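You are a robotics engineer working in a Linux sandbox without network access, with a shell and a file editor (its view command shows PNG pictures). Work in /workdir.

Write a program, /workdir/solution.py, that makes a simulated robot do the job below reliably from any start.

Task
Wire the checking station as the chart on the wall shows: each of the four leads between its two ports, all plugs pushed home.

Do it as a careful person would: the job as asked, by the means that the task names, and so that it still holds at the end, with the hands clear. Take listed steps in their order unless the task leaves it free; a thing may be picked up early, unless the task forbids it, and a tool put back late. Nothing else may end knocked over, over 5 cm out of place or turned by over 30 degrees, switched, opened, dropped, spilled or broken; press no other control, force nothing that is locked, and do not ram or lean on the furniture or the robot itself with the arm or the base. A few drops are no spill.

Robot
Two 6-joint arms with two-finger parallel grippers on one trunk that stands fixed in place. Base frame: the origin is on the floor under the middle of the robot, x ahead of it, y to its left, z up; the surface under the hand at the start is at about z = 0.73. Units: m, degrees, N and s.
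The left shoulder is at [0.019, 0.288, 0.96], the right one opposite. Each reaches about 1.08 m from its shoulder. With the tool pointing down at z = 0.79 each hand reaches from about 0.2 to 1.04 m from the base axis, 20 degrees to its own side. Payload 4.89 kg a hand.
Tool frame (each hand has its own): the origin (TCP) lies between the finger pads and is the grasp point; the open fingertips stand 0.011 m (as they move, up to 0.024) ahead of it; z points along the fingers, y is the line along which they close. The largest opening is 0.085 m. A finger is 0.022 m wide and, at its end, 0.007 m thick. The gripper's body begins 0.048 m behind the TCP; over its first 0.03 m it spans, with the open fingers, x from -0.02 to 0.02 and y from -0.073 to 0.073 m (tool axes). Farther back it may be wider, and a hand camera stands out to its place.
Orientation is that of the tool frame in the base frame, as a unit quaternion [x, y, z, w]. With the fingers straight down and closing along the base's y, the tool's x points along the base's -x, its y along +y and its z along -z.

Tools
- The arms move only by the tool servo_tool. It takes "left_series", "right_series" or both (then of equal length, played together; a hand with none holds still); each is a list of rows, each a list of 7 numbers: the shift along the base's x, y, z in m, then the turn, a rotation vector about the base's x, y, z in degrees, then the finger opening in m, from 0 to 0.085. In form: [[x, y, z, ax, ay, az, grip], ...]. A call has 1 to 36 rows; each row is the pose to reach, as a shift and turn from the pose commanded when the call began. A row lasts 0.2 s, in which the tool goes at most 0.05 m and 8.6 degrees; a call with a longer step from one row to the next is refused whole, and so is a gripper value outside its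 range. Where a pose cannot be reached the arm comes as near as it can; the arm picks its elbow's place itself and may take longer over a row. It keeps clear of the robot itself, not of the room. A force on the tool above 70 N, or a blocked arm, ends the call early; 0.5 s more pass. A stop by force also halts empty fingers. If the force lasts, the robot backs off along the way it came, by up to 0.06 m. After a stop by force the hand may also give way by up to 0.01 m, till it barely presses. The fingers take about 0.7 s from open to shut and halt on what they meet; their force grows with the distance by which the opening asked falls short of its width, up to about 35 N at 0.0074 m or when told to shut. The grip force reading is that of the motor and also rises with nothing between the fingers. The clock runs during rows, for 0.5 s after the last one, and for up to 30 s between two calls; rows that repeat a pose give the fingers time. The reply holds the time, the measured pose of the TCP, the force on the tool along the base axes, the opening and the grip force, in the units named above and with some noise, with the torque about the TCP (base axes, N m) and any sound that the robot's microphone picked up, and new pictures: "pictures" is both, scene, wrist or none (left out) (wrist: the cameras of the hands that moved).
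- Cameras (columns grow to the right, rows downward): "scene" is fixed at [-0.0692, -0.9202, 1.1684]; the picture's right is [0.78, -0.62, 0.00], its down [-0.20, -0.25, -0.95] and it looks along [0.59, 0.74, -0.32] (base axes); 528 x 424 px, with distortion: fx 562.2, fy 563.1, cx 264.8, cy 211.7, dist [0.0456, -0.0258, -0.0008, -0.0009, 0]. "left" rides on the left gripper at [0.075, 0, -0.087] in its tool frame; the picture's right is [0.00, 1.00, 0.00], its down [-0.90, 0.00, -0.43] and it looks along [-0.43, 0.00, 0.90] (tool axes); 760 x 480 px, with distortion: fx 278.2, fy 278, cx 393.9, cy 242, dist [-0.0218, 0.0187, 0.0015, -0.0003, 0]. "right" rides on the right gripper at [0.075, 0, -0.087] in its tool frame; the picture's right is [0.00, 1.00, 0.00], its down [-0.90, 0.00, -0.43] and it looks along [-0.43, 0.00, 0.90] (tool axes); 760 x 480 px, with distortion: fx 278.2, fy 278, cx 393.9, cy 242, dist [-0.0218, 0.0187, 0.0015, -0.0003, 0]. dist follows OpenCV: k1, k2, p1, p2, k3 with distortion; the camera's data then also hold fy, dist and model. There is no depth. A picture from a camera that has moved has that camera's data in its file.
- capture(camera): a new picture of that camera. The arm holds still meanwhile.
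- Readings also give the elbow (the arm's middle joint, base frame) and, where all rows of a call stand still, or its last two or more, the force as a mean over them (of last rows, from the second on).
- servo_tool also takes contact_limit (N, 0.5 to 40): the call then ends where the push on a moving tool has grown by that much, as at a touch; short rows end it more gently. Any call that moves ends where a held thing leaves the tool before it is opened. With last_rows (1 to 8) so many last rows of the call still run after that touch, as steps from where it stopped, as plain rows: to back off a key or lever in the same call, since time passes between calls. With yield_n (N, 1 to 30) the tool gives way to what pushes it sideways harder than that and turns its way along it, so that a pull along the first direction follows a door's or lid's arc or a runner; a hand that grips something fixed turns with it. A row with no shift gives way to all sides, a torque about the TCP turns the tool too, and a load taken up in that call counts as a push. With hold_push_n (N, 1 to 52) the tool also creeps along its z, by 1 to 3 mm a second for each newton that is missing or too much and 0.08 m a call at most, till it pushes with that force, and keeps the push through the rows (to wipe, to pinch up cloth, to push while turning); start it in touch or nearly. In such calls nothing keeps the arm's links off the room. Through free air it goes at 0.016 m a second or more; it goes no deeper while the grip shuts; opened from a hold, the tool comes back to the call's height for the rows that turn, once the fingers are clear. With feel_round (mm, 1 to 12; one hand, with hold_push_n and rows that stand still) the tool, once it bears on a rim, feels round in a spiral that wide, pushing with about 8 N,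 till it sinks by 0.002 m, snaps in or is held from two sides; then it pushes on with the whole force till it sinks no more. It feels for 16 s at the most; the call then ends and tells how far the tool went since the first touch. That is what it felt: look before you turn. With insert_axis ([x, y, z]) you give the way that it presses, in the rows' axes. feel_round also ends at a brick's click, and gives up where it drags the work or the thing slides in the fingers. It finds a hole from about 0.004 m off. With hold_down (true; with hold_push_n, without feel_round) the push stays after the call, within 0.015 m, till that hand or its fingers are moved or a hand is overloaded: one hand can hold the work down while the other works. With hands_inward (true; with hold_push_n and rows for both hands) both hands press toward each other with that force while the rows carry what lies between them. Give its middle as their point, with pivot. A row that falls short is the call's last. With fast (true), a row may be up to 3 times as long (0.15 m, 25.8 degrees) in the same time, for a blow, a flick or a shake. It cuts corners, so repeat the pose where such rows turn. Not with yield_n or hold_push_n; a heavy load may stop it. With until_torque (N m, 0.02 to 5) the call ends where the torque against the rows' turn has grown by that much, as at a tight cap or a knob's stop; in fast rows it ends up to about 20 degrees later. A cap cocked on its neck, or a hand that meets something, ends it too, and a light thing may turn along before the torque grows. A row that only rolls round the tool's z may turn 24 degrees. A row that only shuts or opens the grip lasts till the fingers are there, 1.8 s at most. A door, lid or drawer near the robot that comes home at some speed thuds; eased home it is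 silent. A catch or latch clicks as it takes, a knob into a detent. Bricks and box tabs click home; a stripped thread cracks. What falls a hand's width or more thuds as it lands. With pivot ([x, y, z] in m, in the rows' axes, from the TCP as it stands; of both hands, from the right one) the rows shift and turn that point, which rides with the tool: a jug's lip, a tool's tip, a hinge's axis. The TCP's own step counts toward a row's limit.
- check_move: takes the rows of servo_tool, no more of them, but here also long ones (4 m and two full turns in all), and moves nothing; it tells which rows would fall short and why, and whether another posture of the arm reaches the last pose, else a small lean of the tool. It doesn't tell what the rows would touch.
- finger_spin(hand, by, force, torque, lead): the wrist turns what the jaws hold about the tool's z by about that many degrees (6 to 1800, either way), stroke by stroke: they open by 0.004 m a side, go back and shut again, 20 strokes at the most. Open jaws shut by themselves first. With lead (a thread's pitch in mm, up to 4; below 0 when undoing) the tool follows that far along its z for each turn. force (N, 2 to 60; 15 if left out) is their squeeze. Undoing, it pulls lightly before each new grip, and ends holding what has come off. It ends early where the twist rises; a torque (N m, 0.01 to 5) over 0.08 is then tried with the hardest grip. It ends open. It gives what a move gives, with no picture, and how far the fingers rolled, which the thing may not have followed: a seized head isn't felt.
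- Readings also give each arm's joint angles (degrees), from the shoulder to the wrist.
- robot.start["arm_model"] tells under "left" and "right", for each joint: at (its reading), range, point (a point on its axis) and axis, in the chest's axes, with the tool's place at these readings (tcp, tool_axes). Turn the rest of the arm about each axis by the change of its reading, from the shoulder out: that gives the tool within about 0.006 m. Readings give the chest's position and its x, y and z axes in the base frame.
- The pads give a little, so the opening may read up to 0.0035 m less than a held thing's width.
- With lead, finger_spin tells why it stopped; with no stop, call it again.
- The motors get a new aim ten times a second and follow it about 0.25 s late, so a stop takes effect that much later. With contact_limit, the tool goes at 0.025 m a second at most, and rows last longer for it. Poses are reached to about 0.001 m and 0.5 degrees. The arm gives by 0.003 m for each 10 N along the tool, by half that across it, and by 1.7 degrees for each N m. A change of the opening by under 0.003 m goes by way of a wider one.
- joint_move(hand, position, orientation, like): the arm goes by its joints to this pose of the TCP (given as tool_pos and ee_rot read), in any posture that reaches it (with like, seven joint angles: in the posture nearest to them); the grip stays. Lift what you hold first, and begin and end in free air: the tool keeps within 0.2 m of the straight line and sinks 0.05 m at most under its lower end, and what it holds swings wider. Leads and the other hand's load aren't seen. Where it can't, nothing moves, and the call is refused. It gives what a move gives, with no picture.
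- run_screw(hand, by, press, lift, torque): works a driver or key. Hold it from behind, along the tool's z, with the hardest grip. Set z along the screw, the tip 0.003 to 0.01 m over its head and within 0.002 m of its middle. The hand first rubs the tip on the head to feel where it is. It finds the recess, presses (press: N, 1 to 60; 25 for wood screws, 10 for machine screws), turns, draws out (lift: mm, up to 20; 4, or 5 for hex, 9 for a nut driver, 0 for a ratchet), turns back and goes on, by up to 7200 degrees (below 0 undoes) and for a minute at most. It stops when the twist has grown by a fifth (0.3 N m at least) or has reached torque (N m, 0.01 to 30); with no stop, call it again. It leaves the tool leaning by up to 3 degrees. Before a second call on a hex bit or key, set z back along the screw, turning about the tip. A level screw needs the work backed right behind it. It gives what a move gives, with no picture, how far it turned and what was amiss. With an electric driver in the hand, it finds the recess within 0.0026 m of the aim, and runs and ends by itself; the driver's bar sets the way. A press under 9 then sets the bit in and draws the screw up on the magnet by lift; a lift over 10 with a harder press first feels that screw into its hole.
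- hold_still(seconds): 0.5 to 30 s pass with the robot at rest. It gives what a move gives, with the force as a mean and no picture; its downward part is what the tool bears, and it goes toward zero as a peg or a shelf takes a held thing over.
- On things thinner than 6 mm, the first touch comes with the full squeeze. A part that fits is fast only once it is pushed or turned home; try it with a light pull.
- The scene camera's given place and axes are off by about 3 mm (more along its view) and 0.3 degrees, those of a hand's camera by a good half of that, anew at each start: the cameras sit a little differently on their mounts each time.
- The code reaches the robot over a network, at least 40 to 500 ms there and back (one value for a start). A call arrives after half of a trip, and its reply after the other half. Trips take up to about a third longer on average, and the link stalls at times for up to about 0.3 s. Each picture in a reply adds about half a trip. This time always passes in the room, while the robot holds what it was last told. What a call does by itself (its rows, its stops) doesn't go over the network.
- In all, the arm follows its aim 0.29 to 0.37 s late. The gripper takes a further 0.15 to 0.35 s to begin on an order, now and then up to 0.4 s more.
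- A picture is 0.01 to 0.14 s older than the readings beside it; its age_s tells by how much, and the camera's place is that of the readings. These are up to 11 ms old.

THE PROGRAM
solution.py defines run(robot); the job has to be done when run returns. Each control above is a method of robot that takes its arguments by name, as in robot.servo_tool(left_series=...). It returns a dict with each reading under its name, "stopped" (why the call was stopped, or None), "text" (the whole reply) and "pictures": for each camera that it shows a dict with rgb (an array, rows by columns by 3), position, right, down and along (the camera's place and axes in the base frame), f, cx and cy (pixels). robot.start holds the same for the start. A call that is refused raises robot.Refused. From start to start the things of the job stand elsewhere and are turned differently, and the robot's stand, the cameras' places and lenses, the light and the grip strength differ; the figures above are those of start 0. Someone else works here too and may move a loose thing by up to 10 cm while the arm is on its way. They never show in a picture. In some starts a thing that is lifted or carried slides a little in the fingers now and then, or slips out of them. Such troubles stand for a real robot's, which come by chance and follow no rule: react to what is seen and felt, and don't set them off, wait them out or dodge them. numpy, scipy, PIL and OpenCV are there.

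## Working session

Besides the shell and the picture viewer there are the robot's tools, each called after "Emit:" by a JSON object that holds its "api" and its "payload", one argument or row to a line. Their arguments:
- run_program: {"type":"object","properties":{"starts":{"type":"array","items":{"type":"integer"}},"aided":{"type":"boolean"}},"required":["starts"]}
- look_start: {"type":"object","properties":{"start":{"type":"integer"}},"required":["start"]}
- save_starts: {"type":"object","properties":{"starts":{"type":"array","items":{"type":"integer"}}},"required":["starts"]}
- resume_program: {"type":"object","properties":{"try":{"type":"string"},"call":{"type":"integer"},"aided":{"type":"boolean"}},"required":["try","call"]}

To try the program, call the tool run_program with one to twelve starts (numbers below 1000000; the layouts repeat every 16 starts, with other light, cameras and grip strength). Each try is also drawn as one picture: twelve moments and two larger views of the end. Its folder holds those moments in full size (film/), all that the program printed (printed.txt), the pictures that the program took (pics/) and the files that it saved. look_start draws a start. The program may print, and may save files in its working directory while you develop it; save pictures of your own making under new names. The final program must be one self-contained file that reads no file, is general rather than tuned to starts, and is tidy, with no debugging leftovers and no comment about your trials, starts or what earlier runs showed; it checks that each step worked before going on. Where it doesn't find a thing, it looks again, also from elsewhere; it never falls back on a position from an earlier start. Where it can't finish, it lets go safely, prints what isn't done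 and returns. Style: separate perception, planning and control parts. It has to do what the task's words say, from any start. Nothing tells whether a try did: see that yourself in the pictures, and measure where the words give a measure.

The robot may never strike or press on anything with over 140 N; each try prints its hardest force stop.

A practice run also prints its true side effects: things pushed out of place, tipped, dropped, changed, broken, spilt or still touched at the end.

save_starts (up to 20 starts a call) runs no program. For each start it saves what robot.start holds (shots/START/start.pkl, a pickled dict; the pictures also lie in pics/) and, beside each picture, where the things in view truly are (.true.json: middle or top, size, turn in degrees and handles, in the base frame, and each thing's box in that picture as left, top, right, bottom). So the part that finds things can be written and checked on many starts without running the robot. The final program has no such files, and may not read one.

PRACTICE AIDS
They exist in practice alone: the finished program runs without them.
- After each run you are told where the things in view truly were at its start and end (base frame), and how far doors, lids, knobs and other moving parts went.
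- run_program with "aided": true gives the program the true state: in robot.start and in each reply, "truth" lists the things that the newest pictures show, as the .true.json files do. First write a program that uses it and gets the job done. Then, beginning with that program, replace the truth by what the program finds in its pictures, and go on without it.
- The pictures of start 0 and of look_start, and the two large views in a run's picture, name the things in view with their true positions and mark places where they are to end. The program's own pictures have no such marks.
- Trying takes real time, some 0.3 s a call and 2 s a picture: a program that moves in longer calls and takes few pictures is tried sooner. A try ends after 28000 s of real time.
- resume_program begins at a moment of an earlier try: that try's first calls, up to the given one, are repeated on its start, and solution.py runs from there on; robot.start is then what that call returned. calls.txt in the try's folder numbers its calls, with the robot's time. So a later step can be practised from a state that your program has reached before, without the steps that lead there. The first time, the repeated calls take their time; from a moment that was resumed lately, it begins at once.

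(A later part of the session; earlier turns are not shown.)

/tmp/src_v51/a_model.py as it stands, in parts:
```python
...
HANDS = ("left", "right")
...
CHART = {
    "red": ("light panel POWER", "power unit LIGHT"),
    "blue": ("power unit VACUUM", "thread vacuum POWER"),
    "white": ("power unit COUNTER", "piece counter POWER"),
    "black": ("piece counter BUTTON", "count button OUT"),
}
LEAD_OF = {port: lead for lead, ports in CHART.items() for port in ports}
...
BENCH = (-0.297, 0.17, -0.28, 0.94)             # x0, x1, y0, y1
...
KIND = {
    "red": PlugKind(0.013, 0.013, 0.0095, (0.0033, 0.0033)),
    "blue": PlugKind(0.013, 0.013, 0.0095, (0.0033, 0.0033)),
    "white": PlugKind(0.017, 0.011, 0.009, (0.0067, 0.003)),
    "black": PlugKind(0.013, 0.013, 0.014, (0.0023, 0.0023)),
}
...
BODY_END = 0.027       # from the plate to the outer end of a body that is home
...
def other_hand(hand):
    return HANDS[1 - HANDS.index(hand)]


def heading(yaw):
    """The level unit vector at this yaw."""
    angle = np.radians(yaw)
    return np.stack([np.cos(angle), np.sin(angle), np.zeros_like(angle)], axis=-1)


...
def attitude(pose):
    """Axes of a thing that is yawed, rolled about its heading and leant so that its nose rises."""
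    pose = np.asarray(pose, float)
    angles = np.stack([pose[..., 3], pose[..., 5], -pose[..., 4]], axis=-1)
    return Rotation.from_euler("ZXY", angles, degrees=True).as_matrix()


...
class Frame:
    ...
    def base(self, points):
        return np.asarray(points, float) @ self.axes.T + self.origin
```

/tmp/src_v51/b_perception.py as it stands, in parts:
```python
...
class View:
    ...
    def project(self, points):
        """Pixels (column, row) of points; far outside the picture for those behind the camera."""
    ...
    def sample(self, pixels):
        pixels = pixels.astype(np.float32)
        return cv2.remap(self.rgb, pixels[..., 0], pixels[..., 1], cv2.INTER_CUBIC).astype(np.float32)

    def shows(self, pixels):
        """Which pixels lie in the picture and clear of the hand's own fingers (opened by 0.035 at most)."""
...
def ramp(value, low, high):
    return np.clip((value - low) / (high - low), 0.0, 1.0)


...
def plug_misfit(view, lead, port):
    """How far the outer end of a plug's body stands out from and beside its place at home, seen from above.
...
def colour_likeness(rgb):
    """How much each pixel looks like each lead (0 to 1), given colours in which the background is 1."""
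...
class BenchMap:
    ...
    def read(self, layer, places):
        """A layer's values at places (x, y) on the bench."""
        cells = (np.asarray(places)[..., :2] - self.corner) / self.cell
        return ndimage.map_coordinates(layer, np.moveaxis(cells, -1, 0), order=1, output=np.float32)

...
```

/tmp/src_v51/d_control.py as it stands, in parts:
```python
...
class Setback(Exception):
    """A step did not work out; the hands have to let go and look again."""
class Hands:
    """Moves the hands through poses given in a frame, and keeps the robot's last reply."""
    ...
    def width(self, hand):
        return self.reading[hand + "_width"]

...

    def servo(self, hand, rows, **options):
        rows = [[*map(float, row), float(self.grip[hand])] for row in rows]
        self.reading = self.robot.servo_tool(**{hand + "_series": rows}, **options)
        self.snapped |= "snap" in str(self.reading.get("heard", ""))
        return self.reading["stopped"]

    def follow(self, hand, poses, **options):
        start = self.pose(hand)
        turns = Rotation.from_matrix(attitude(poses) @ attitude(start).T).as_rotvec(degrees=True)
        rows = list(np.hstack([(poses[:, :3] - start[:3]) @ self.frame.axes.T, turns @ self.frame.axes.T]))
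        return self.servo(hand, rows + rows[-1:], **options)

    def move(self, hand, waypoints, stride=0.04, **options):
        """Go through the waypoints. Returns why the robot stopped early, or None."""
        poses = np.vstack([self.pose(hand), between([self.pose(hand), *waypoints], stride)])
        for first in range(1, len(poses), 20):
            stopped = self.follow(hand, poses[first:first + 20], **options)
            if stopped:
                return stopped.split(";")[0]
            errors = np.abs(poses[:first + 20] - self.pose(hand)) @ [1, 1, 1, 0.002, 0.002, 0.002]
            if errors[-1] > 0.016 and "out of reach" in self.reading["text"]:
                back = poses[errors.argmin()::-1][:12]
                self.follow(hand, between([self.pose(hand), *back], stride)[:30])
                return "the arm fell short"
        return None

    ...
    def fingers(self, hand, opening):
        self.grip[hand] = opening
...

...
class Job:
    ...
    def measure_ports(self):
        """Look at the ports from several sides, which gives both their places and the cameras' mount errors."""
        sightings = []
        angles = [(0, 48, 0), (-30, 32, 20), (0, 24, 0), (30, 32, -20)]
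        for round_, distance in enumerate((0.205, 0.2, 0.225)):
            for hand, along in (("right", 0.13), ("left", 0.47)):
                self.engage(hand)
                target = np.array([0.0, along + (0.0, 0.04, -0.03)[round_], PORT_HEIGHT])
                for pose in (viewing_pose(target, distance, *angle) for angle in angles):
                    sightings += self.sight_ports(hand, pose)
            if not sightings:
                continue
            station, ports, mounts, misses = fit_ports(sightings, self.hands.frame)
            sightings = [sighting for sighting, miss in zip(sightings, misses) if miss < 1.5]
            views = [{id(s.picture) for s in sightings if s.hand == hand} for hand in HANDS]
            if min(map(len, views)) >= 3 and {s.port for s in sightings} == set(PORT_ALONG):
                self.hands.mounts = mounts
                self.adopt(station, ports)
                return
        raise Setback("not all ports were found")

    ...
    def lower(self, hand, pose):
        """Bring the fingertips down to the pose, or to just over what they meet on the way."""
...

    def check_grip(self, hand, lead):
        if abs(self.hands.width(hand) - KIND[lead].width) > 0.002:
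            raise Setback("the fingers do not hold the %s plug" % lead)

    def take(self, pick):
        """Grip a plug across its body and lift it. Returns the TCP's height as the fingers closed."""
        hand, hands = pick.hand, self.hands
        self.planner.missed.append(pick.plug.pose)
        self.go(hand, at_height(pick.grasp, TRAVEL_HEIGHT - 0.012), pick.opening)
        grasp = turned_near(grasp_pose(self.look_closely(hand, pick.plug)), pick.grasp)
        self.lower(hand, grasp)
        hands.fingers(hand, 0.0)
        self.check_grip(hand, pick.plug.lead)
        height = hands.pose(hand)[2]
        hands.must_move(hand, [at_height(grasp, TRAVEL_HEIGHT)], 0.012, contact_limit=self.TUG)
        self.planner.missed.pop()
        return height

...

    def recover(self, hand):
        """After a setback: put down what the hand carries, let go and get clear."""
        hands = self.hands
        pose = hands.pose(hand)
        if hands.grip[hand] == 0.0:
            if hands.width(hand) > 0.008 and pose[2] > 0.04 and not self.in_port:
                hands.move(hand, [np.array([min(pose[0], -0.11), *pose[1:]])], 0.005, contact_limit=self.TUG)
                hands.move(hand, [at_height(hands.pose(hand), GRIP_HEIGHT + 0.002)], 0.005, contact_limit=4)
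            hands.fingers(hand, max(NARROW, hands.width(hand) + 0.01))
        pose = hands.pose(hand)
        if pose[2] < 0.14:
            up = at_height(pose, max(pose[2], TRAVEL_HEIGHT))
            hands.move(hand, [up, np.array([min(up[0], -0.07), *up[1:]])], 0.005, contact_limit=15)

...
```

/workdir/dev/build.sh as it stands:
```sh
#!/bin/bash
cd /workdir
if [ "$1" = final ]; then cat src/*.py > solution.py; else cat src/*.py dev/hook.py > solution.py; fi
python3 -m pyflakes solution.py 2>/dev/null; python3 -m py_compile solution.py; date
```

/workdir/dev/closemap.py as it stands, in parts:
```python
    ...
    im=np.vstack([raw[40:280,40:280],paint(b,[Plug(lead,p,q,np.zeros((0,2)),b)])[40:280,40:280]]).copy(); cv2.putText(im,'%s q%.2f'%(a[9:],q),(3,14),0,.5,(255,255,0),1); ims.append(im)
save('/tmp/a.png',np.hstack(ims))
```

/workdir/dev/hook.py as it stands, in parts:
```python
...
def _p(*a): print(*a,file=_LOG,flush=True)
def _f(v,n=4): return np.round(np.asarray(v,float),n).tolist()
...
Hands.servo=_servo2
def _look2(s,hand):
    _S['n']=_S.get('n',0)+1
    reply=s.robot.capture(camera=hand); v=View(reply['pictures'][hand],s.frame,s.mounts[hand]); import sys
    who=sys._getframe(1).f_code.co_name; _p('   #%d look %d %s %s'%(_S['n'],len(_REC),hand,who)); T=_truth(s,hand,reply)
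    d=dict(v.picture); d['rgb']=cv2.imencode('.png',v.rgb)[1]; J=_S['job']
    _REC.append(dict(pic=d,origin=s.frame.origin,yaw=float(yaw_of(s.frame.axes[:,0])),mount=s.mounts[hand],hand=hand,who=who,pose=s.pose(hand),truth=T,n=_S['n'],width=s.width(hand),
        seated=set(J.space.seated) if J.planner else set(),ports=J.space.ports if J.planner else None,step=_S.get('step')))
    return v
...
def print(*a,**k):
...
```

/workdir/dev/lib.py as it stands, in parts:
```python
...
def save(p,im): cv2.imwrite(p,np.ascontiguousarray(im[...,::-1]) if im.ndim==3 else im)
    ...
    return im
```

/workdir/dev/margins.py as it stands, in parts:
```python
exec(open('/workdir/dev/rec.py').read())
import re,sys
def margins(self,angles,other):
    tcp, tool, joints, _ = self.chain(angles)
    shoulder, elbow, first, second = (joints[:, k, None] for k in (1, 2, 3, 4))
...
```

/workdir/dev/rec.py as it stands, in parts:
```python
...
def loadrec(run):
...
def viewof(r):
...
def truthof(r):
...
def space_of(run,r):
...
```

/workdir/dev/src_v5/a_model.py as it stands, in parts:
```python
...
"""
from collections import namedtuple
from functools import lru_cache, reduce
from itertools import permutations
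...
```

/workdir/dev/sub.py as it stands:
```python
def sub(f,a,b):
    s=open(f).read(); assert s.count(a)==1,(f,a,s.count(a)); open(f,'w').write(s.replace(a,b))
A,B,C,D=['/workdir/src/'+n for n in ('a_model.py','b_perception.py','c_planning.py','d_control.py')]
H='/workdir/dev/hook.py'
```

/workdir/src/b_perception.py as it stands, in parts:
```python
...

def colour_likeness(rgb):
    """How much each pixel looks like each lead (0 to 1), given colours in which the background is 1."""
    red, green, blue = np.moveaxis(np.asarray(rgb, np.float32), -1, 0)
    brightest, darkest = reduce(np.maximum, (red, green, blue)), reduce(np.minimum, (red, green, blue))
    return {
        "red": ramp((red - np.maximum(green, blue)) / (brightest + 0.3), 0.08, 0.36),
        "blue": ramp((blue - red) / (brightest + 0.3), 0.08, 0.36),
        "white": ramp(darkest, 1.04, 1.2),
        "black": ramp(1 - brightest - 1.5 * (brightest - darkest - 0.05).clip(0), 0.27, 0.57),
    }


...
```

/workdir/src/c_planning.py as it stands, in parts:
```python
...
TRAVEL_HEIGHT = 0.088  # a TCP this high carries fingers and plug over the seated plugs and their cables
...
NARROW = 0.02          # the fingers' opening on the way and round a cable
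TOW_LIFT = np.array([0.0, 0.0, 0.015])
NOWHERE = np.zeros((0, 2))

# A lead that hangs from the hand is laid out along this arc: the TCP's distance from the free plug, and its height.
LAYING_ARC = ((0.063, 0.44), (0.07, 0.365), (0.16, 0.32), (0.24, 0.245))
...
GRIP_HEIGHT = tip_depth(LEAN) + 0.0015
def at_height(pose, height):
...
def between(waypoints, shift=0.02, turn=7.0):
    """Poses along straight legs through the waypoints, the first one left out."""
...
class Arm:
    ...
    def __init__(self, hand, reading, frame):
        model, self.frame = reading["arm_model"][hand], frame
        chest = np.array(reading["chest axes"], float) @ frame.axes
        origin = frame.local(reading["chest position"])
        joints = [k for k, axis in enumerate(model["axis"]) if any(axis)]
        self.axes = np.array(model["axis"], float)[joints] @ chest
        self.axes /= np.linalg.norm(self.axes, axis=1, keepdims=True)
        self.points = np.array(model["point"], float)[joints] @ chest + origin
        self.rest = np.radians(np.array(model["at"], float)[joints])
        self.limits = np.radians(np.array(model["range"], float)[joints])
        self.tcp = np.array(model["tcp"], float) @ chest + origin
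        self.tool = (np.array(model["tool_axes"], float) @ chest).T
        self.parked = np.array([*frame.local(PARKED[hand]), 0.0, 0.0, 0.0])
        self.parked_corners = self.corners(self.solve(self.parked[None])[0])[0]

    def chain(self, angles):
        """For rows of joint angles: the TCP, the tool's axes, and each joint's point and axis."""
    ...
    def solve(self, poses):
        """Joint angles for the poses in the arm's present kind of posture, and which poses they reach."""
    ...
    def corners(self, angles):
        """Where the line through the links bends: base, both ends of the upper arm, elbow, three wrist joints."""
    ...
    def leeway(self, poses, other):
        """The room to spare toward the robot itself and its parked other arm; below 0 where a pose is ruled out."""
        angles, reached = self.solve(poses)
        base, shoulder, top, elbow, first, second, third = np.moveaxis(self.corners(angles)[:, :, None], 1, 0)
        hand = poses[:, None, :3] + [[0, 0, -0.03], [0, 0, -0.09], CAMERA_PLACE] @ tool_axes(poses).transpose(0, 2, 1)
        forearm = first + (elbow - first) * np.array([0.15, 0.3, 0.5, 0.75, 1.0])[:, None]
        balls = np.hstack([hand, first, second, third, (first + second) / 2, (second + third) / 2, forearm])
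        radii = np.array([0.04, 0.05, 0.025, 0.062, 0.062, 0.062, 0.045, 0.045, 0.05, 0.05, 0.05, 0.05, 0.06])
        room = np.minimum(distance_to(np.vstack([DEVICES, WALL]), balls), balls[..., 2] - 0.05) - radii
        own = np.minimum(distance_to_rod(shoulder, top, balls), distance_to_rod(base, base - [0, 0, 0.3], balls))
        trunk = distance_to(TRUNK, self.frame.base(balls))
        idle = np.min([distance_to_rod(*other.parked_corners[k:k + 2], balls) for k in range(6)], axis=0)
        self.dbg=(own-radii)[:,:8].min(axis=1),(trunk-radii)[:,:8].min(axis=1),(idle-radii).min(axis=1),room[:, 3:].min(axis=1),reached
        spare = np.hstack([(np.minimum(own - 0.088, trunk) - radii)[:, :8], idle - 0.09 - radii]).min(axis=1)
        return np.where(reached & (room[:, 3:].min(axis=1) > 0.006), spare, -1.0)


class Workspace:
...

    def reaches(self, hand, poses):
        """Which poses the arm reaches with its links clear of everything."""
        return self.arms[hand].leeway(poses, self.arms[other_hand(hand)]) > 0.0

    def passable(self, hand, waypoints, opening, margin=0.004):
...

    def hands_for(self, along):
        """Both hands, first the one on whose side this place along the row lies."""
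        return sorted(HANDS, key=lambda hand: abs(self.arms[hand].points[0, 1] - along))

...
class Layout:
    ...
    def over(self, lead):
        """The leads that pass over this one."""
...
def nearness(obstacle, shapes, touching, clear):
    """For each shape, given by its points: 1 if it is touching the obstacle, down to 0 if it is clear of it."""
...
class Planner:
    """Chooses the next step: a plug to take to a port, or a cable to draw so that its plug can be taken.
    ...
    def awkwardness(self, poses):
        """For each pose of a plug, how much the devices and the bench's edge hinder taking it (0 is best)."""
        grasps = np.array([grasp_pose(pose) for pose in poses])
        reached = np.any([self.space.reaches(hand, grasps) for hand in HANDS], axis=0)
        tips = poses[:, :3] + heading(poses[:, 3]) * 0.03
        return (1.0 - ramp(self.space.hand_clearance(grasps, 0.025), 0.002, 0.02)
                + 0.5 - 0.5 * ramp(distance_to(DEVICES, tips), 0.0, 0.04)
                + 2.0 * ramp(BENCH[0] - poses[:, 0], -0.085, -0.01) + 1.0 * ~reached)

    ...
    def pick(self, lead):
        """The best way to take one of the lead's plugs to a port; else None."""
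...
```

```bash
cd /workdir && cat > /tmp/e.py <<'EOF'
exec(open('/workdir/dev/sub.py').read())
sub(A,'''from collections import namedtuple
''','''import re
from collections import namedtuple
''')
sub(C,'''        self.dbg=(own-radii)[:,:8].min(axis=1),(trunk-radii)[:,:8].min(axis=1),(idle-radii).min(axis=1),room[:, 3:].min(axis=1),reached
''','')
sub(C,'''        self.parked_corners = self.corners(self.solve(self.parked[None])[0])[0]
''','''        self.parked_corners = self.corners(self.solve(self.parked[None])[0])[0]
        self.barred = []        # poses that the robot's own check found out of reach
''')
sub(C,'''        angles, reached = self.solve(poses)
        base,''','''        angles, reached = self.solve(poses)
        for pose in self.barred:
            reached &= np.abs(poses - pose) @ POSE_WEIGHTS > 0.06
        base,''')
sub(C,'''NOWHERE = np.zeros((0, 2))
''','''NOWHERE = np.zeros((0, 2))
POSE_WEIGHTS = np.array([1, 1, 1, 0.002, 0.002, 0.002])     # to sum up how two poses differ
''')
sub(D,'''@ [1, 1, 1, 0.002, 0.002, 0.002]''','''@ POSE_WEIGHTS''')
sub(C,'''    def reaches(self, hand, poses):
        """Which poses the arm reaches with its links clear of everything."""
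        return self.arms[hand].leeway(poses, self.arms[other_hand(hand)]) > 0.0
''','''    def leeway(self, hand, poses):
        return self.arms[hand].leeway(poses, self.arms[other_hand(hand)])

    def reaches(self, hand, poses):
        """Which poses the arm reaches with its links clear of everything."""
        return self.leeway(hand, poses) > 0.0
''')
sub(C,'''        reached = np.any([self.space.reaches(hand, grasps) for hand in HANDS], axis=0)
''','''        leeway = np.max([self.space.leeway(hand, grasps) for hand in HANDS], axis=0)
''')
sub(C,'''        """For each pose of a plug, how much the devices and the bench's edge hinder taking it (0 is best)."""''',
'''        """For each pose of a plug, how much devices, the bench's edge and reach hinder taking it (0 is best)."""''')
sub(C,'''+ 1.0 * ~reached)''','''+ 1.5 - 1.5 * ramp(leeway, 0.0, 0.035))''')
sub(D,'''    def servo(self, hand, rows, **options):
        rows = [[*map(float, row), float(self.grip[hand])] for row in rows]
        self.reading = self.robot.servo_tool(**{hand + "_series": rows}, **options)
''','''    def series(self, hand, rows):
        return {hand + "_series": [[*map(float, row), float(self.grip[hand])] for row in rows]}

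    def servo(self, hand, rows, **options):
        self.reading = self.robot.servo_tool(**self.series(hand, rows), **options)
''')
sub(D,'''    def follow(self, hand, poses, **options):
        start = self.pose(hand)
        turns = Rotation.from_matrix(attitude(poses) @ attitude(start).T).as_rotvec(degrees=True)
        rows = list(np.hstack([(poses[:, :3] - start[:3]) @ self.frame.axes.T, turns @ self.frame.axes.T]))
        return self.servo(hand, rows + rows[-1:], **options)
''','''    def rows_to(self, hand, poses):
        start = self.pose(hand)
        turns = Rotation.from_matrix(attitude(poses) @ attitude(start).T).as_rotvec(degrees=True)
        return np.hstack([(poses[:, :3] - start[:3]) @ self.frame.axes.T, turns @ self.frame.axes.T])

    def follow(self, hand, poses, **options):
        return self.servo(hand, self.rows_to(hand, np.vstack([poses, poses[-1]])), **options)

    def first_out_of_reach(self, hand, waypoints):
        """The first pose on a way at which, by the robot's own check, the arm would fall short; else None."""
        poses = between([self.pose(hand), *waypoints], 0.1, 30.0)[:36]
        reply = self.robot.check_move(**self.series(hand, self.rows_to(hand, poses)))
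        short = re.search(r"row (\\d+):", reply["text"])
        return poses[int(short[1]) - 1] if short else None
''')
sub(D,'''    def check_grip(self, hand, lead):''','''    def rehearse(self, hand, waypoints):
        """Make sure that the arm can go the whole way before it takes hold of anything."""
        pose = self.hands.first_out_of_reach(hand, waypoints)
        if pose is not None:
            self.space.arms[hand].barred.append(pose)
            raise Setback("the %s arm would fall short" % hand)

    def check_grip(self, hand, lead):''')
sub(D,'''        self.lower(hand, grasp)
        hands.fingers(hand, 0.0)
        self.check_grip''','''        self.rehearse(hand, [grasp, at_height(grasp, TRAVEL_HEIGHT), *pick.way])
        self.lower(hand, grasp)
        hands.fingers(hand, 0.0)
        self.check_grip''')
sub(D,'''    def recover(self, hand):
        """After a setback: put down what the hand carries, let go and get clear."""
        hands = self.hands
        pose = hands.pose(hand)
        if hands.grip[hand] == 0.0:
            if hands.width(hand) > 0.008 and pose[2] > 0.04 and not self.in_port:
                hands.move(hand, [np.array([min(pose[0], -0.11), *pose[1:]])], 0.005, contact_limit=self.TUG)
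                hands.move(hand, [at_height(hands.pose(hand), GRIP_HEIGHT + 0.002)], 0.005, contact_limit=4)
''','''    def put_down(self, hand):
        """Lay the held plug on the bench in front of the devices."""
        hands = self.hands
        way = self.space.way_down(hand, hands.pose(hand))
        hands.move(hand, way, 0.01, contact_limit=self.TUG)
        hands.move(hand, [at_height(hands.pose(hand), GRIP_HEIGHT + 0.002)], 0.005, contact_limit=4)

    def recover(self, hand):
        """After a setback: put down what the hand carries, let go and get clear."""
        hands = self.hands
        if hands.grip[hand] == 0.0:
            if hands.width(hand) > 0.008 and hands.pose(hand)[2] > 0.04 and not self.in_port:
                self.put_down(hand)
''')
sub(C,'''    def hands_for(self, along):''','''    def way_down(self, hand, pose):
        """A way to just over the bench before the devices, on which a hanging lead is drawn out along the row."""
        start = np.array([min(pose[0], -0.11), *pose[1:]])
        spans, heights = np.array([*LAYING_ARC, (0.33, 0.14), (0.36, 0.05)])[::-1].T
        spans -= np.interp(pose[2], heights, spans)
        for side in sorted((-1, 1), key=lambda side: -side * heading(pose[3])[1]):
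            way = [start] + [np.array([start[0], start[1] + side * span, height, *start[3:]])
                             for span, height in zip(spans[::-1], heights[::-1]) if span > 0]
            if pose[2] > 0.15 and BENCH[2] + 0.1 < way[-1][1] < BENCH[3] - 0.1 and self.passable(hand, way, NARROW):
                return way
        return [start]

    def hands_for(self, along):''')
sub(H,'''def _look2(s,hand):''','''_foor=Hands.first_out_of_reach
def _foor2(s,hand,w):
    _S['n']=_S.get('n',0)+1; r=_foor(s,hand,w); _p('   #%d check %s'%(_S['n'],None if r is None else _f(r,3))); return r
Hands.first_out_of_reach=_foor2
def _look2(s,hand):''')
EOF
python3 /tmp/e.py && dev/build.sh && cat > /tmp/l.py <<'EOF'
exec(open('/workdir/dev/rec.py').read())
for run in ('018_start97','018_start102','018_start106','018_start101','017_start90','018_start105','018_start110'):
    R=loadrec(run); S=space_of(run,[r for r in R if r['ports']][-1]); S.seated=set(); P=Planner(S)
    print(run,np.round(S.arms['left'].frame.origin,3),np.round(S.arms['right'].frame.base(S.arms['right'].points[0]),2))
    for lead in CHART:
        for port in CHART[lead]:
            L=[l for l in P.landings[lead] if l.port==port]
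            print('  %-22s'%port,' '.join('%.2f'%l.awkwardness for l in L))
EOF
export OMP_NUM_THREADS=1; python3 /tmp/l.py | head -45
```

```text
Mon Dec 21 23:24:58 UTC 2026
018_start97 [ 0.505 -0.43   0.729] [ 0.06 -0.42  0.96]
  light panel POWER      1.53 0.98 0.40 0.01 0.00 0.01 0.02 0.03 0.04 0.63
  power unit LIGHT       1.53 0.98 0.40 0.01 0.00 0.01 0.02 0.03 0.04 0.64
  power unit VACUUM      1.53 0.98 0.40 0.01 0.00 0.01 0.02 0.03 0.04 0.82
  thread vacuum POWER    1.53 0.98 0.40 0.01 0.00 0.01 0.02 0.03 0.04 0.63
  power unit COUNTER     1.53 0.98 0.40 0.01 0.00 0.01 0.02 0.03 0.04 1.05
  piece counter POWER    1.53 0.98 0.40 0.01 0.00 0.01 0.02 0.03 0.04 0.63
  piece counter BUTTON   3.03 2.48 1.90 1.51 1.24 0.61 0.02 0.03 0.04 0.05
  count button OUT       3.03 2.48 1.49 0.41 0.00 0.01 0.02 0.03 0.04 0.71
018_start102 [ 0.504 -0.38   0.73 ] [ 0.06 -0.42  0.96]
  light panel POWER      1.53 0.98 0.40 0.01 0.00 0.01 0.02 0.03 0.04 0.63
  power unit LIGHT       2.27 1.57 0.77 0.05 0.00 0.01 0.02 0.03 0.04 0.64
  power unit VACUUM      1.53 0.98 0.40 0.01 0.00 0.01 0.02 0.03 0.04 0.81
  thread vacuum POWER    1.53 0.98 0.40 0.01 0.00 0.01 0.02 0.03 0.04 0.63
  power unit COUNTER     1.53 0.98 0.40 0.01 0.00 0.01 0.02 0.03 0.04 1.05
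  piece counter POWER    1.53 0.98 0.40 0.01 0.00 0.01 0.02 0.03 0.04 0.63
  piece counter BUTTON   3.03 2.48 1.90 1.51 1.50 0.97 0.37 0.03 0.04 0.05
  count button OUT       2.68 1.60 0.49 0.01 0.00 0.01 0.02 0.03 0.04 0.71
018_start106 [ 0.504 -0.38   0.73 ] [ 0.06 -0.42  0.96]
  light panel POWER      1.53 0.98 0.40 0.01 0.00 0.01 0.02 0.03 0.04 0.63
  power unit LIGHT       2.29 1.60 0.81 0.11 0.00 0.01 0.02 0.03 0.04 0.64
  power unit VACUUM      1.53 0.98 0.40 0.01 0.00 0.01 0.02 0.03 0.04 0.81
  thread vacuum POWER    1.53 0.98 0.40 0.01 0.00 0.01 0.02 0.03 0.04 0.63
  power unit COUNTER     1.53 0.98 0.40 0.01 0.00 0.01 0.02 0.03 0.04 1.05
  piece counter POWER    1.53 0.98 0.40 0.01 0.00 0.01 0.02 0.03 0.04 0.63
  piece counter BUTTON   3.03 2.48 1.90 1.51 1.50 0.94 0.34 0.03 0.04 0.05
  count button OUT       2.70 1.62 0.51 0.01 0.00 0.01 0.02 0.03 0.04 0.71
018_start101 [ 0.554 -0.33   0.73 ] [ 0.06 -0.42  0.96]
  light panel POWER      1.53 0.98 0.40 0.01 0.00 0.01 0.02 0.03 0.04 0.63
  power unit LIGHT       1.66 0.98 0.40 0.01 0.00 0.01 0.02 0.03 0.04 0.64
  power unit VACUUM      1.53 0.98 0.40 0.01 0.00 0.01 0.02 0.03 0.04 0.81
  thread vacuum POWER    1.53 0.98 0.40 0.01 0.00 0.01 0.02 0.03 0.04 0.63
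  power unit COUNTER     1.53 0.98 0.40 0.01 0.00 0.01 0.02 0.03 0.04 1.05
  piece counter POWER    1.53 0.98 0.40 0.01 0.00 0.01 0.02 0.03 0.04 0.63
  piece counter BUTTON   2.72 1.78 0.77 0.01 0.00 0.01 0.02 0.03 0.04 0.05
  count button OUT       1.53 0.98 0.40 0.01 0.00 0.01 0.02 0.03 0.04 0.71
017_start90 [ 0.504 -0.38   0.73 ] [ 0.06 -0.42  0.96]
  light panel POWER      1.53 0.98 0.40 0.01 0.00 0.01 0.02 0.03 0.04 0.63
  power unit LIGHT       2.29 1.60 0.80 0.09 0.00 0.01 0.02 0.03 0.04 0.64
  power unit VACUUM      1.53 0.98 0.40 0.01 0.00 0.01 0.02 0.03 0.04 0.81
  thread vacuum POWER    1.53 0.98 0.40 0.01 0.00 0.01 0.02 0.03 0.04 0.63
  power unit COUNTER     1.53 0.98 0.40 0.01 0.00 0.01 0.02 0.03 0.04 1.05
  piece counter POWER    1.53 0.98 0.40 0.01 0.00 0.01 0.02 0.03 0.04 0.63
  piece counter BUTTON   3.03 2.48 1.90 1.51 1.50 0.97 0.36 0.03 0.04 0.05
  count button OUT       2.68 1.60 0.49 0.01 0.00 0.01 0.02 0.03 0.04 0.71
```

```bash
cd /workdir && cat dev/gaps.py; grep -h '^inspect' runs/01[78]_*/log.txt | cut -c1-200 | sort | uniq -c | sort -rn | head -30
```

```text
exec(open('/workdir/dev/rec.py').read())
import sys
for run in sys.argv[1:]:
  R=loadrec(run); s=''
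  for r in R:
    if r['who']=='inspect':
        v=viewof(r)
        for p,pl in r['ports'].items():
            if -.065<pl[1]-v.position[1]<.02 and (run<'012' or abs(pl[1]-v.position[1])<.02):
                g=plug_misfit(v,LEAD_OF[p],pl)
                s+=' %s:%s'%(LEAD_OF[p][:3],'-' if g is None else '%.1f/%.1f'%tuple(g*1e3))
  print(run[4:],s)
     15 inspect (0.5s) doubt {}
      4 inspect (0.4s) doubt {}
      2 inspect (0.6s) doubt {'power unit LIGHT': 2.0}
      2 inspect (0.5s) doubt {'count button OUT': 2.2}
      1 inspect (0.6s) doubt {'power unit VACUUM': 9.2, 'power unit LIGHT': 2.0}
      1 inspect (0.5s) doubt {'thread vacuum POWER': 5.7}
      1 inspect (0.5s) doubt {'thread vacuum POWER': 1.7}
      1 inspect (0.5s) doubt {'power unit LIGHT': 2.0}
      1 inspect (0.4s) doubt {'power unit VACUUM': 5.2}
      1 inspect (0.3s) doubt {}
```

```bash
cd /workdir && export OMP_NUM_THREADS=1 && cat > /tmp/g.py <<'EOF'
exec(open('/workdir/dev/rec.py').read())
tiles=[]
for f in sorted(glob.glob('/workdir/runs/01[78]_*/rec.pkl')):
  run=f.split('/')[-2]; R=loadrec(run)
  for r in R:
    if r['who']=='inspect':
        v=viewof(r); p,pl=min(r['ports'].items(),key=lambda kv:abs(kv[1][1]-v.position[1]))
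        g=plug_misfit(v,LEAD_OF[p],pl)
        if g is None or abs(g[0])>.0015 or abs(g[1])>.0025:
            x,y=np.meshgrid(np.arange(0.008,-0.06,-.00025),np.arange(0.03,-0.03,-.00025),indexing='ij')
            im=v.sample(v.project(pl+np.stack([x,y,np.full_like(x,KIND[LEAD_OF[p]].height/2-.002)],axis=-1))).clip(0,255).astype(np.uint8).copy()
            cv2.line(im,(0,140),(15,140),(0,255,0),1)
            cv2.putText(im,'%s %s'%(run[9:],'None' if g is None else np.round(g*1e3,1)),(2,265),0,.45,(255,255,0),1); tiles.append(im)
while len(tiles)%5: tiles.append(tiles[0]*0)
save('/tmp/a.png',np.vstack([np.hstack(tiles[i:i+5]) for i in range(0,len(tiles),5)]))
EOF
python3 /tmp/g.py
```

```text
(no output)
```

View /tmp/a.png

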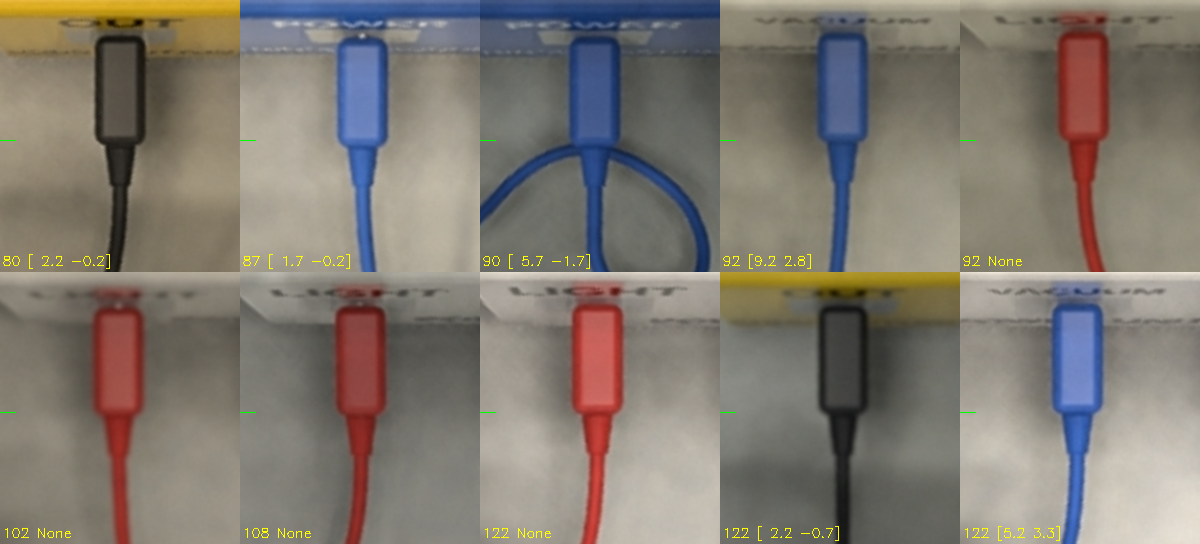

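```bash
cd /workdir && export OMP_NUM_THREADS=1 && grep -A8 '^inspect.*thread' runs/017_start87/log.txt | cut -c1-200; grep -h '^press_home' runs/01[78]_*/log.txt | tr '\n' ' '; cat > /tmp/g.py <<'EOF'
exec(open('/workdir/dev/rec.py').read())
def misfit2(view, lead, port):
    step, span = 0.0005, 7
    x, y = np.meshgrid(np.arange(-0.045, -0.013, step), np.arange(-0.02, 0.0201, step), indexing="ij")
    pixels = view.project(port + np.stack([x, y, np.full_like(x, KIND[lead].height / 2 - 0.002)], axis=-1))
    rgb, inner = view.sample(pixels), np.abs(y[0]) < 0.015
    beside = ndimage.median_filter(np.median(rgb[:, ~inner], axis=1, keepdims=True), (15, 1, 1), mode="nearest")
    rel = np.log((rgb+2) / (beside+2))
    if lead in ('red','blue'): share = rel[...,0]-rel[...,2]
    else: share = rel.mean(axis=-1)
    on = (x > -0.023) & (np.abs(y) < KIND[lead].width/2-.001)
    share = share / np.median(share[on])
    body = ramp(share, 0.3, 0.7)
    half = KIND[lead].width / 2
    edges = np.repeat([-1.0, 1.0, 0.0, 1.0, -1.0], [4, 4, round(KIND[lead].width / step) - 8, 4, 4])
    fit = ndimage.convolve1d(body[x[:,0]>-.021].mean(axis=0), edges, mode="nearest")
    side = y[0, fit.argmax()] + step / 2
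    rise = np.convolve((body*(np.abs(y-side)<half+.001)).sum(axis=1) * step, np.repeat([1.0, -1.0], span) / span, "valid")
    likeness = colour_likeness(np.exp(np.median(rel[on],axis=0)))[lead]
    end = rise.argmax() + span
    return np.array([-BODY_END - (x[end, 0] - step / 2), side]), rise.max(), likeness
rows=[]
for f in sorted(glob.glob('/workdir/runs/01[5678]_*/rec.pkl')):
  run=f.split('/')[-2]; R=loadrec(run)
  for r in R:
    if r['who']=='inspect':
        v=viewof(r); p,pl=min(r['ports'].items(),key=lambda kv:abs(kv[1][1]-v.position[1])); lead=LEAD_OF[p]
        g,rise,lk=misfit2(v,lead,pl); g0=plug_misfit(v,lead,pl)
        T=[t for t in truthof(r) if np.linalg.norm(t[1]-pl)<.03]
        rows.append((lead,g*1e3,rise*1e3,lk,run,p,T[0][1][0]*1e3 if T else np.nan,g0))
print()
for lead in CHART:
    Q=[r for r in rows if r[0]==lead]; G=np.array([r[1] for r in Q])
    print(lead,len(Q),np.percentile(G[:,0],[0,5,50,95,100]).round(1),np.percentile(G[:,1],[0,50,100]).round(1),'rise',np.percentile([r[2] for r in Q],[0,5,50]).round(1),'like',np.percentile([r[3] for r in Q],[0,5,50]).round(2),'true',np.nanpercentile([r[6] for r in Q],[0,50,100]).round(1))
    for r in Q:
        if abs(r[1][0])>1.4 or abs(r[1][1])>2.4 or r[2]<3 or r[3]<.1: print('   ',r[4],r[5],r[1].round(1),round(r[2],1),round(float(r[3]),2),'true',round(r[6],1),'old',None if r[7] is None else (r[7]*1e3).round(1))
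EOF
python3 /tmp/g.py
```

```text
inspect (0.5s) doubt {'thread vacuum POWER': 1.7}
   #220 t654 l [-0.2471, 0.9855, 0.3202] [18.1, -2.1, -0.0] F[-1.0, -0.3, -0.3] w0.0197   
   #221 t656 l [-0.2737, 1.0393, 0.3496] [0.2, 0.2, 0.1] F[-0.4, 0.6, -1.4] w0.0197   
   #222 t660 r [-0.0285, 0.2689, 0.0871] [-0.4, 25.0, 0.2] F[0.3, -0.5, 0.1] w0.0246   
   #223 t662 r [-0.0245, 0.2694, 0.0641] [0.1, 24.8, -0.1] F[-0.9, 0.2, -0.3] w0.0246 {'contact_limit': 6.0}  
   #224 t663 r [-0.0262, 0.2701, 0.0631] [0.1, 24.8, -0.1] F[0.3, -0.7, -0.9] w0.0246   
   #225 t665 r [-0.0262, 0.2699, 0.0632] [0.0, 25.0, 0.2] F[0.1, -0.2, -0.0] w0.0128   
   #226 t667 r [-0.026, 0.27, 0.0632] [0.1, 25.0, -0.0] F[-1.2, -1.2, 1.6] w0.0128 {'contact_limit': 17} stopped in row 5 (right hand): the force on the tool changed by as much as was asked; the comma
press_home (0.0s) went 0.0002
press_home (0.0s) went 0.0000 press_home (0.0s) went 0.0006 press_home (0.0s) went 0.0002 press_home (0.1s) went 0.0003 press_home (0.0s) went 0.0005 press_home (0.0s) went 0.0000 press_home (0.0s) went 0.0002 press_home (0.0s) went 0.0004 press_home (0.0s) went 0.0004 press_home (0.0s) went 0.0005 press_home (0.0s) went 0.0003 press_home (0.0s) went 0.0001 press_home (0.0s) went 0.0001 press_home (0.0s) went 0.0001 press_home (0.0s) went 0.0005 
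red 52 [-0.8 -0.8  0.2  0.7  1.2] [-1.2  0.3  1.3] rise [4.1 4.2 4.4] like [1. 1. 1.] true [-15.4 -13.5 -12.4]
blue 54 [-0.8 -0.3  0.2  0.7  5.2] [-1.2 -0.2  1.3] rise [4.  4.2 4.3] like [1. 1. 1.] true [-15.  -13.6 -12.9]
    017_start90 thread vacuum POWER [5.2 1.3] 6.9 1.0 true -13.6 old [ 5.7 -1.7]
white 58 [-0.8 -0.8 -0.3  0.7  0.7] [-0.7  0.3  1.8] rise [ 9.5  9.6 10.8] like [1. 1. 1.] true [-15.4 -14.2 -13.3]
black 55 [-0.3 -0.3  0.2  0.7  1.2] [-1.2 -0.2  1.8] rise [4.3 4.5 4.8] like [0.21 0.28 0.51] true [-12.9 -11.6 -10.5]
```

```bash
cd /workdir && export OMP_NUM_THREADS=1 && cat > /tmp/e.py <<'EOF'
exec(open('/workdir/dev/sub.py').read())
s=open(B).read()
a=s.index('    step, span = 0.0005, 7'); b=s.index('def colour_likeness')
s=s[:a]+'''    step, span, width = 0.0005, 7, KIND[lead].width
    x, y = np.meshgrid(np.arange(-0.045, -0.013, step), np.arange(-0.02, 0.0201, step), indexing="ij")
    pixels = view.project(port + np.stack([x, y, np.full_like(x, KIND[lead].height / 2 - 0.002)], axis=-1))
    rgb = view.sample(pixels).clip(0) + 2.0
    beside = np.median(rgb[:, np.abs(y[0]) > 0.015], axis=1, keepdims=True)
    rgb /= ndimage.median_filter(beside, (15, 1, 1), mode="nearest")
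    colour = np.median(rgb[(x > -0.023) & (np.abs(y) < width / 2 - 0.001)], axis=0)
    if not view.shows(pixels).all() or colour_likeness(colour)[lead] < 0.1:
        return None
    mix = [1.0, 0.0, -1.0] if lead in ("red", "blue") else [1.0, 1.0, 1.0]      # hue stands gloss better
    body = ramp((np.log(rgb) @ mix) / (np.log(colour) @ mix), 0.3, 0.7)
    edges = np.repeat([-1.0, 1.0, 0.0, 1.0, -1.0], [4, 4, round(width / step) - 8, 4, 4])
    side = y[0, ndimage.convolve1d(body[x[:, 0] > -0.021].mean(axis=0), edges, mode="nearest").argmax()] + step / 2
    widths = (body * (np.abs(y - side) < width / 2 + 0.001)).sum(axis=1) * step
    rise = np.convolve(widths, np.repeat([1.0, -1.0], span) / span, "valid")
    return np.array([step / 2 - x[rise.argmax() + span, 0] - BODY_END, side]) if rise.max() > 0.003 else None


'''+s[b:]
open(B,'w').write(s)
sub(D,'''        for round_, distance in enumerate((0.205, 0.2, 0.225)):''','''        for distance, aside in ((0.205, 0.0), (0.2, 0.04), (0.225, -0.03)):''')
sub(D,'''along + (0.0, 0.04, -0.03)[round_]''','''along + aside''')
EOF
python3 /tmp/e.py; dev/build.sh; awk 'length>120{print FILENAME":"FNR": "$0}' src/*.py; cat > /tmp/g2.py <<'EOF'
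exec(open('/workdir/dev/rec.py').read())
n=0;bad=0;G=[]
for f in sorted(glob.glob('/workdir/runs/01[5678]_*/rec.pkl')):
  run=f.split('/')[-2]; R=loadrec(run)
  for r in R:
    if r['who']=='inspect':
        v=viewof(r); p,pl=min(r['ports'].items(),key=lambda kv:abs(kv[1][1]-v.position[1])); lead=LEAD_OF[p]
        g=plug_misfit(v,lead,pl); n+=1
        if g is None or abs(g[0])>.0015 or abs(g[1])>.0025: print(run,p,g)
        g3=plug_misfit(v,lead,pl+[.003,0,0]); G.append(np.nan if g3 is None else g3[0])
        wrong=[plug_misfit(v,l,pl) for l in CHART if l!=lead]+[plug_misfit(v,lead,pl+[0,.027,0])]
        bad+=sum(w is not None and abs(w[0])<.0015 and abs(w[1])<.0025 for w in wrong)
print(n,'false accepts',bad,'3mm shift reads',np.nanpercentile(G,[0,50,100])*1e3)
EOF
python3 /tmp/g2.py
```

```text
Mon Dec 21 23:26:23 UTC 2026
src/c_planning.py:515:                 nearer = np.linalg.norm(pinch.poses[0, :2] - end.pose[:2]) - np.linalg.norm(goals - end.pose[:2], axis=1)
src/c_planning.py:560:         blocked = min(1.0, (cornered + nearness(lying, bodies, 0.014, 0.022) + nearness(loops, bodies, 0.02, 0.04)).min())
src/c_planning.py:562:         return (blocked * (1.0 + 2.0 * covered + crowded) + 0.3 * covered + 0.6 * len(set(layout.over(lead)) & set(later))
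017_start90 thread vacuum POWER [0.00525 0.00125]
219 false accepts 0 3mm shift reads [2.25 3.25 8.25]
```

```bash
cd /workdir && cat > /tmp/e.py <<'EOF'
exec(open('/workdir/dev/sub.py').read())
sub(C,'''                nearer = np.linalg.norm(pinch.poses[0, :2] - end.pose[:2]) - np.linalg.norm(goals - end.pose[:2], axis=1)
                efforts += 6.0 * np.maximum(nearer - 0.01, 0.0)
''','''                before = np.linalg.norm(pinch.poses[0, :2] - end.pose[:2])
                efforts += 6.0 * np.maximum(before - np.linalg.norm(goals - end.pose[:2], axis=1) - 0.01, 0.0)
''')
sub(C,'''        blocked = min(1.0, (cornered + nearness(lying, bodies, 0.014, 0.022) + nearness(loops, bodies, 0.02, 0.04)).min())
''','''        blocked = min(1.0, *(cornered + nearness(lying, bodies, 0.014, 0.022) + nearness(loops, bodies, 0.02, 0.04)))
''')
sub(C,'''        return (blocked * (1.0 + 2.0 * covered + crowded) + 0.3 * covered + 0.6 * len(set(layout.over(lead)) & set(later))
''','''        buried = len(set(layout.over(lead)) & set(later))
        return (blocked * (1.0 + 2.0 * covered + crowded) + 0.3 * covered + 0.6 * buried
''')
EOF
python3 /tmp/e.py; dev/build.sh; awk 'length>120{print FILENAME":"FNR": "$0}' src/*.py; cat > dev/ends.py <<'EOF'
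import sys,glob,re
for d in sorted(glob.glob('/workdir/runs/%s_*'%sys.argv[1])):
    L=open(d+'/log.txt').read().split('\n')
    print(d.split('/')[-1],[l[:70] for l in L if l.startswith('SETB')],[l for l in L if 'check [' in l or 'Traceback' in l or 'left the tool' in l or 'slid' in l])
EOF
```

```text
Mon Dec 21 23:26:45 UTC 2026
```

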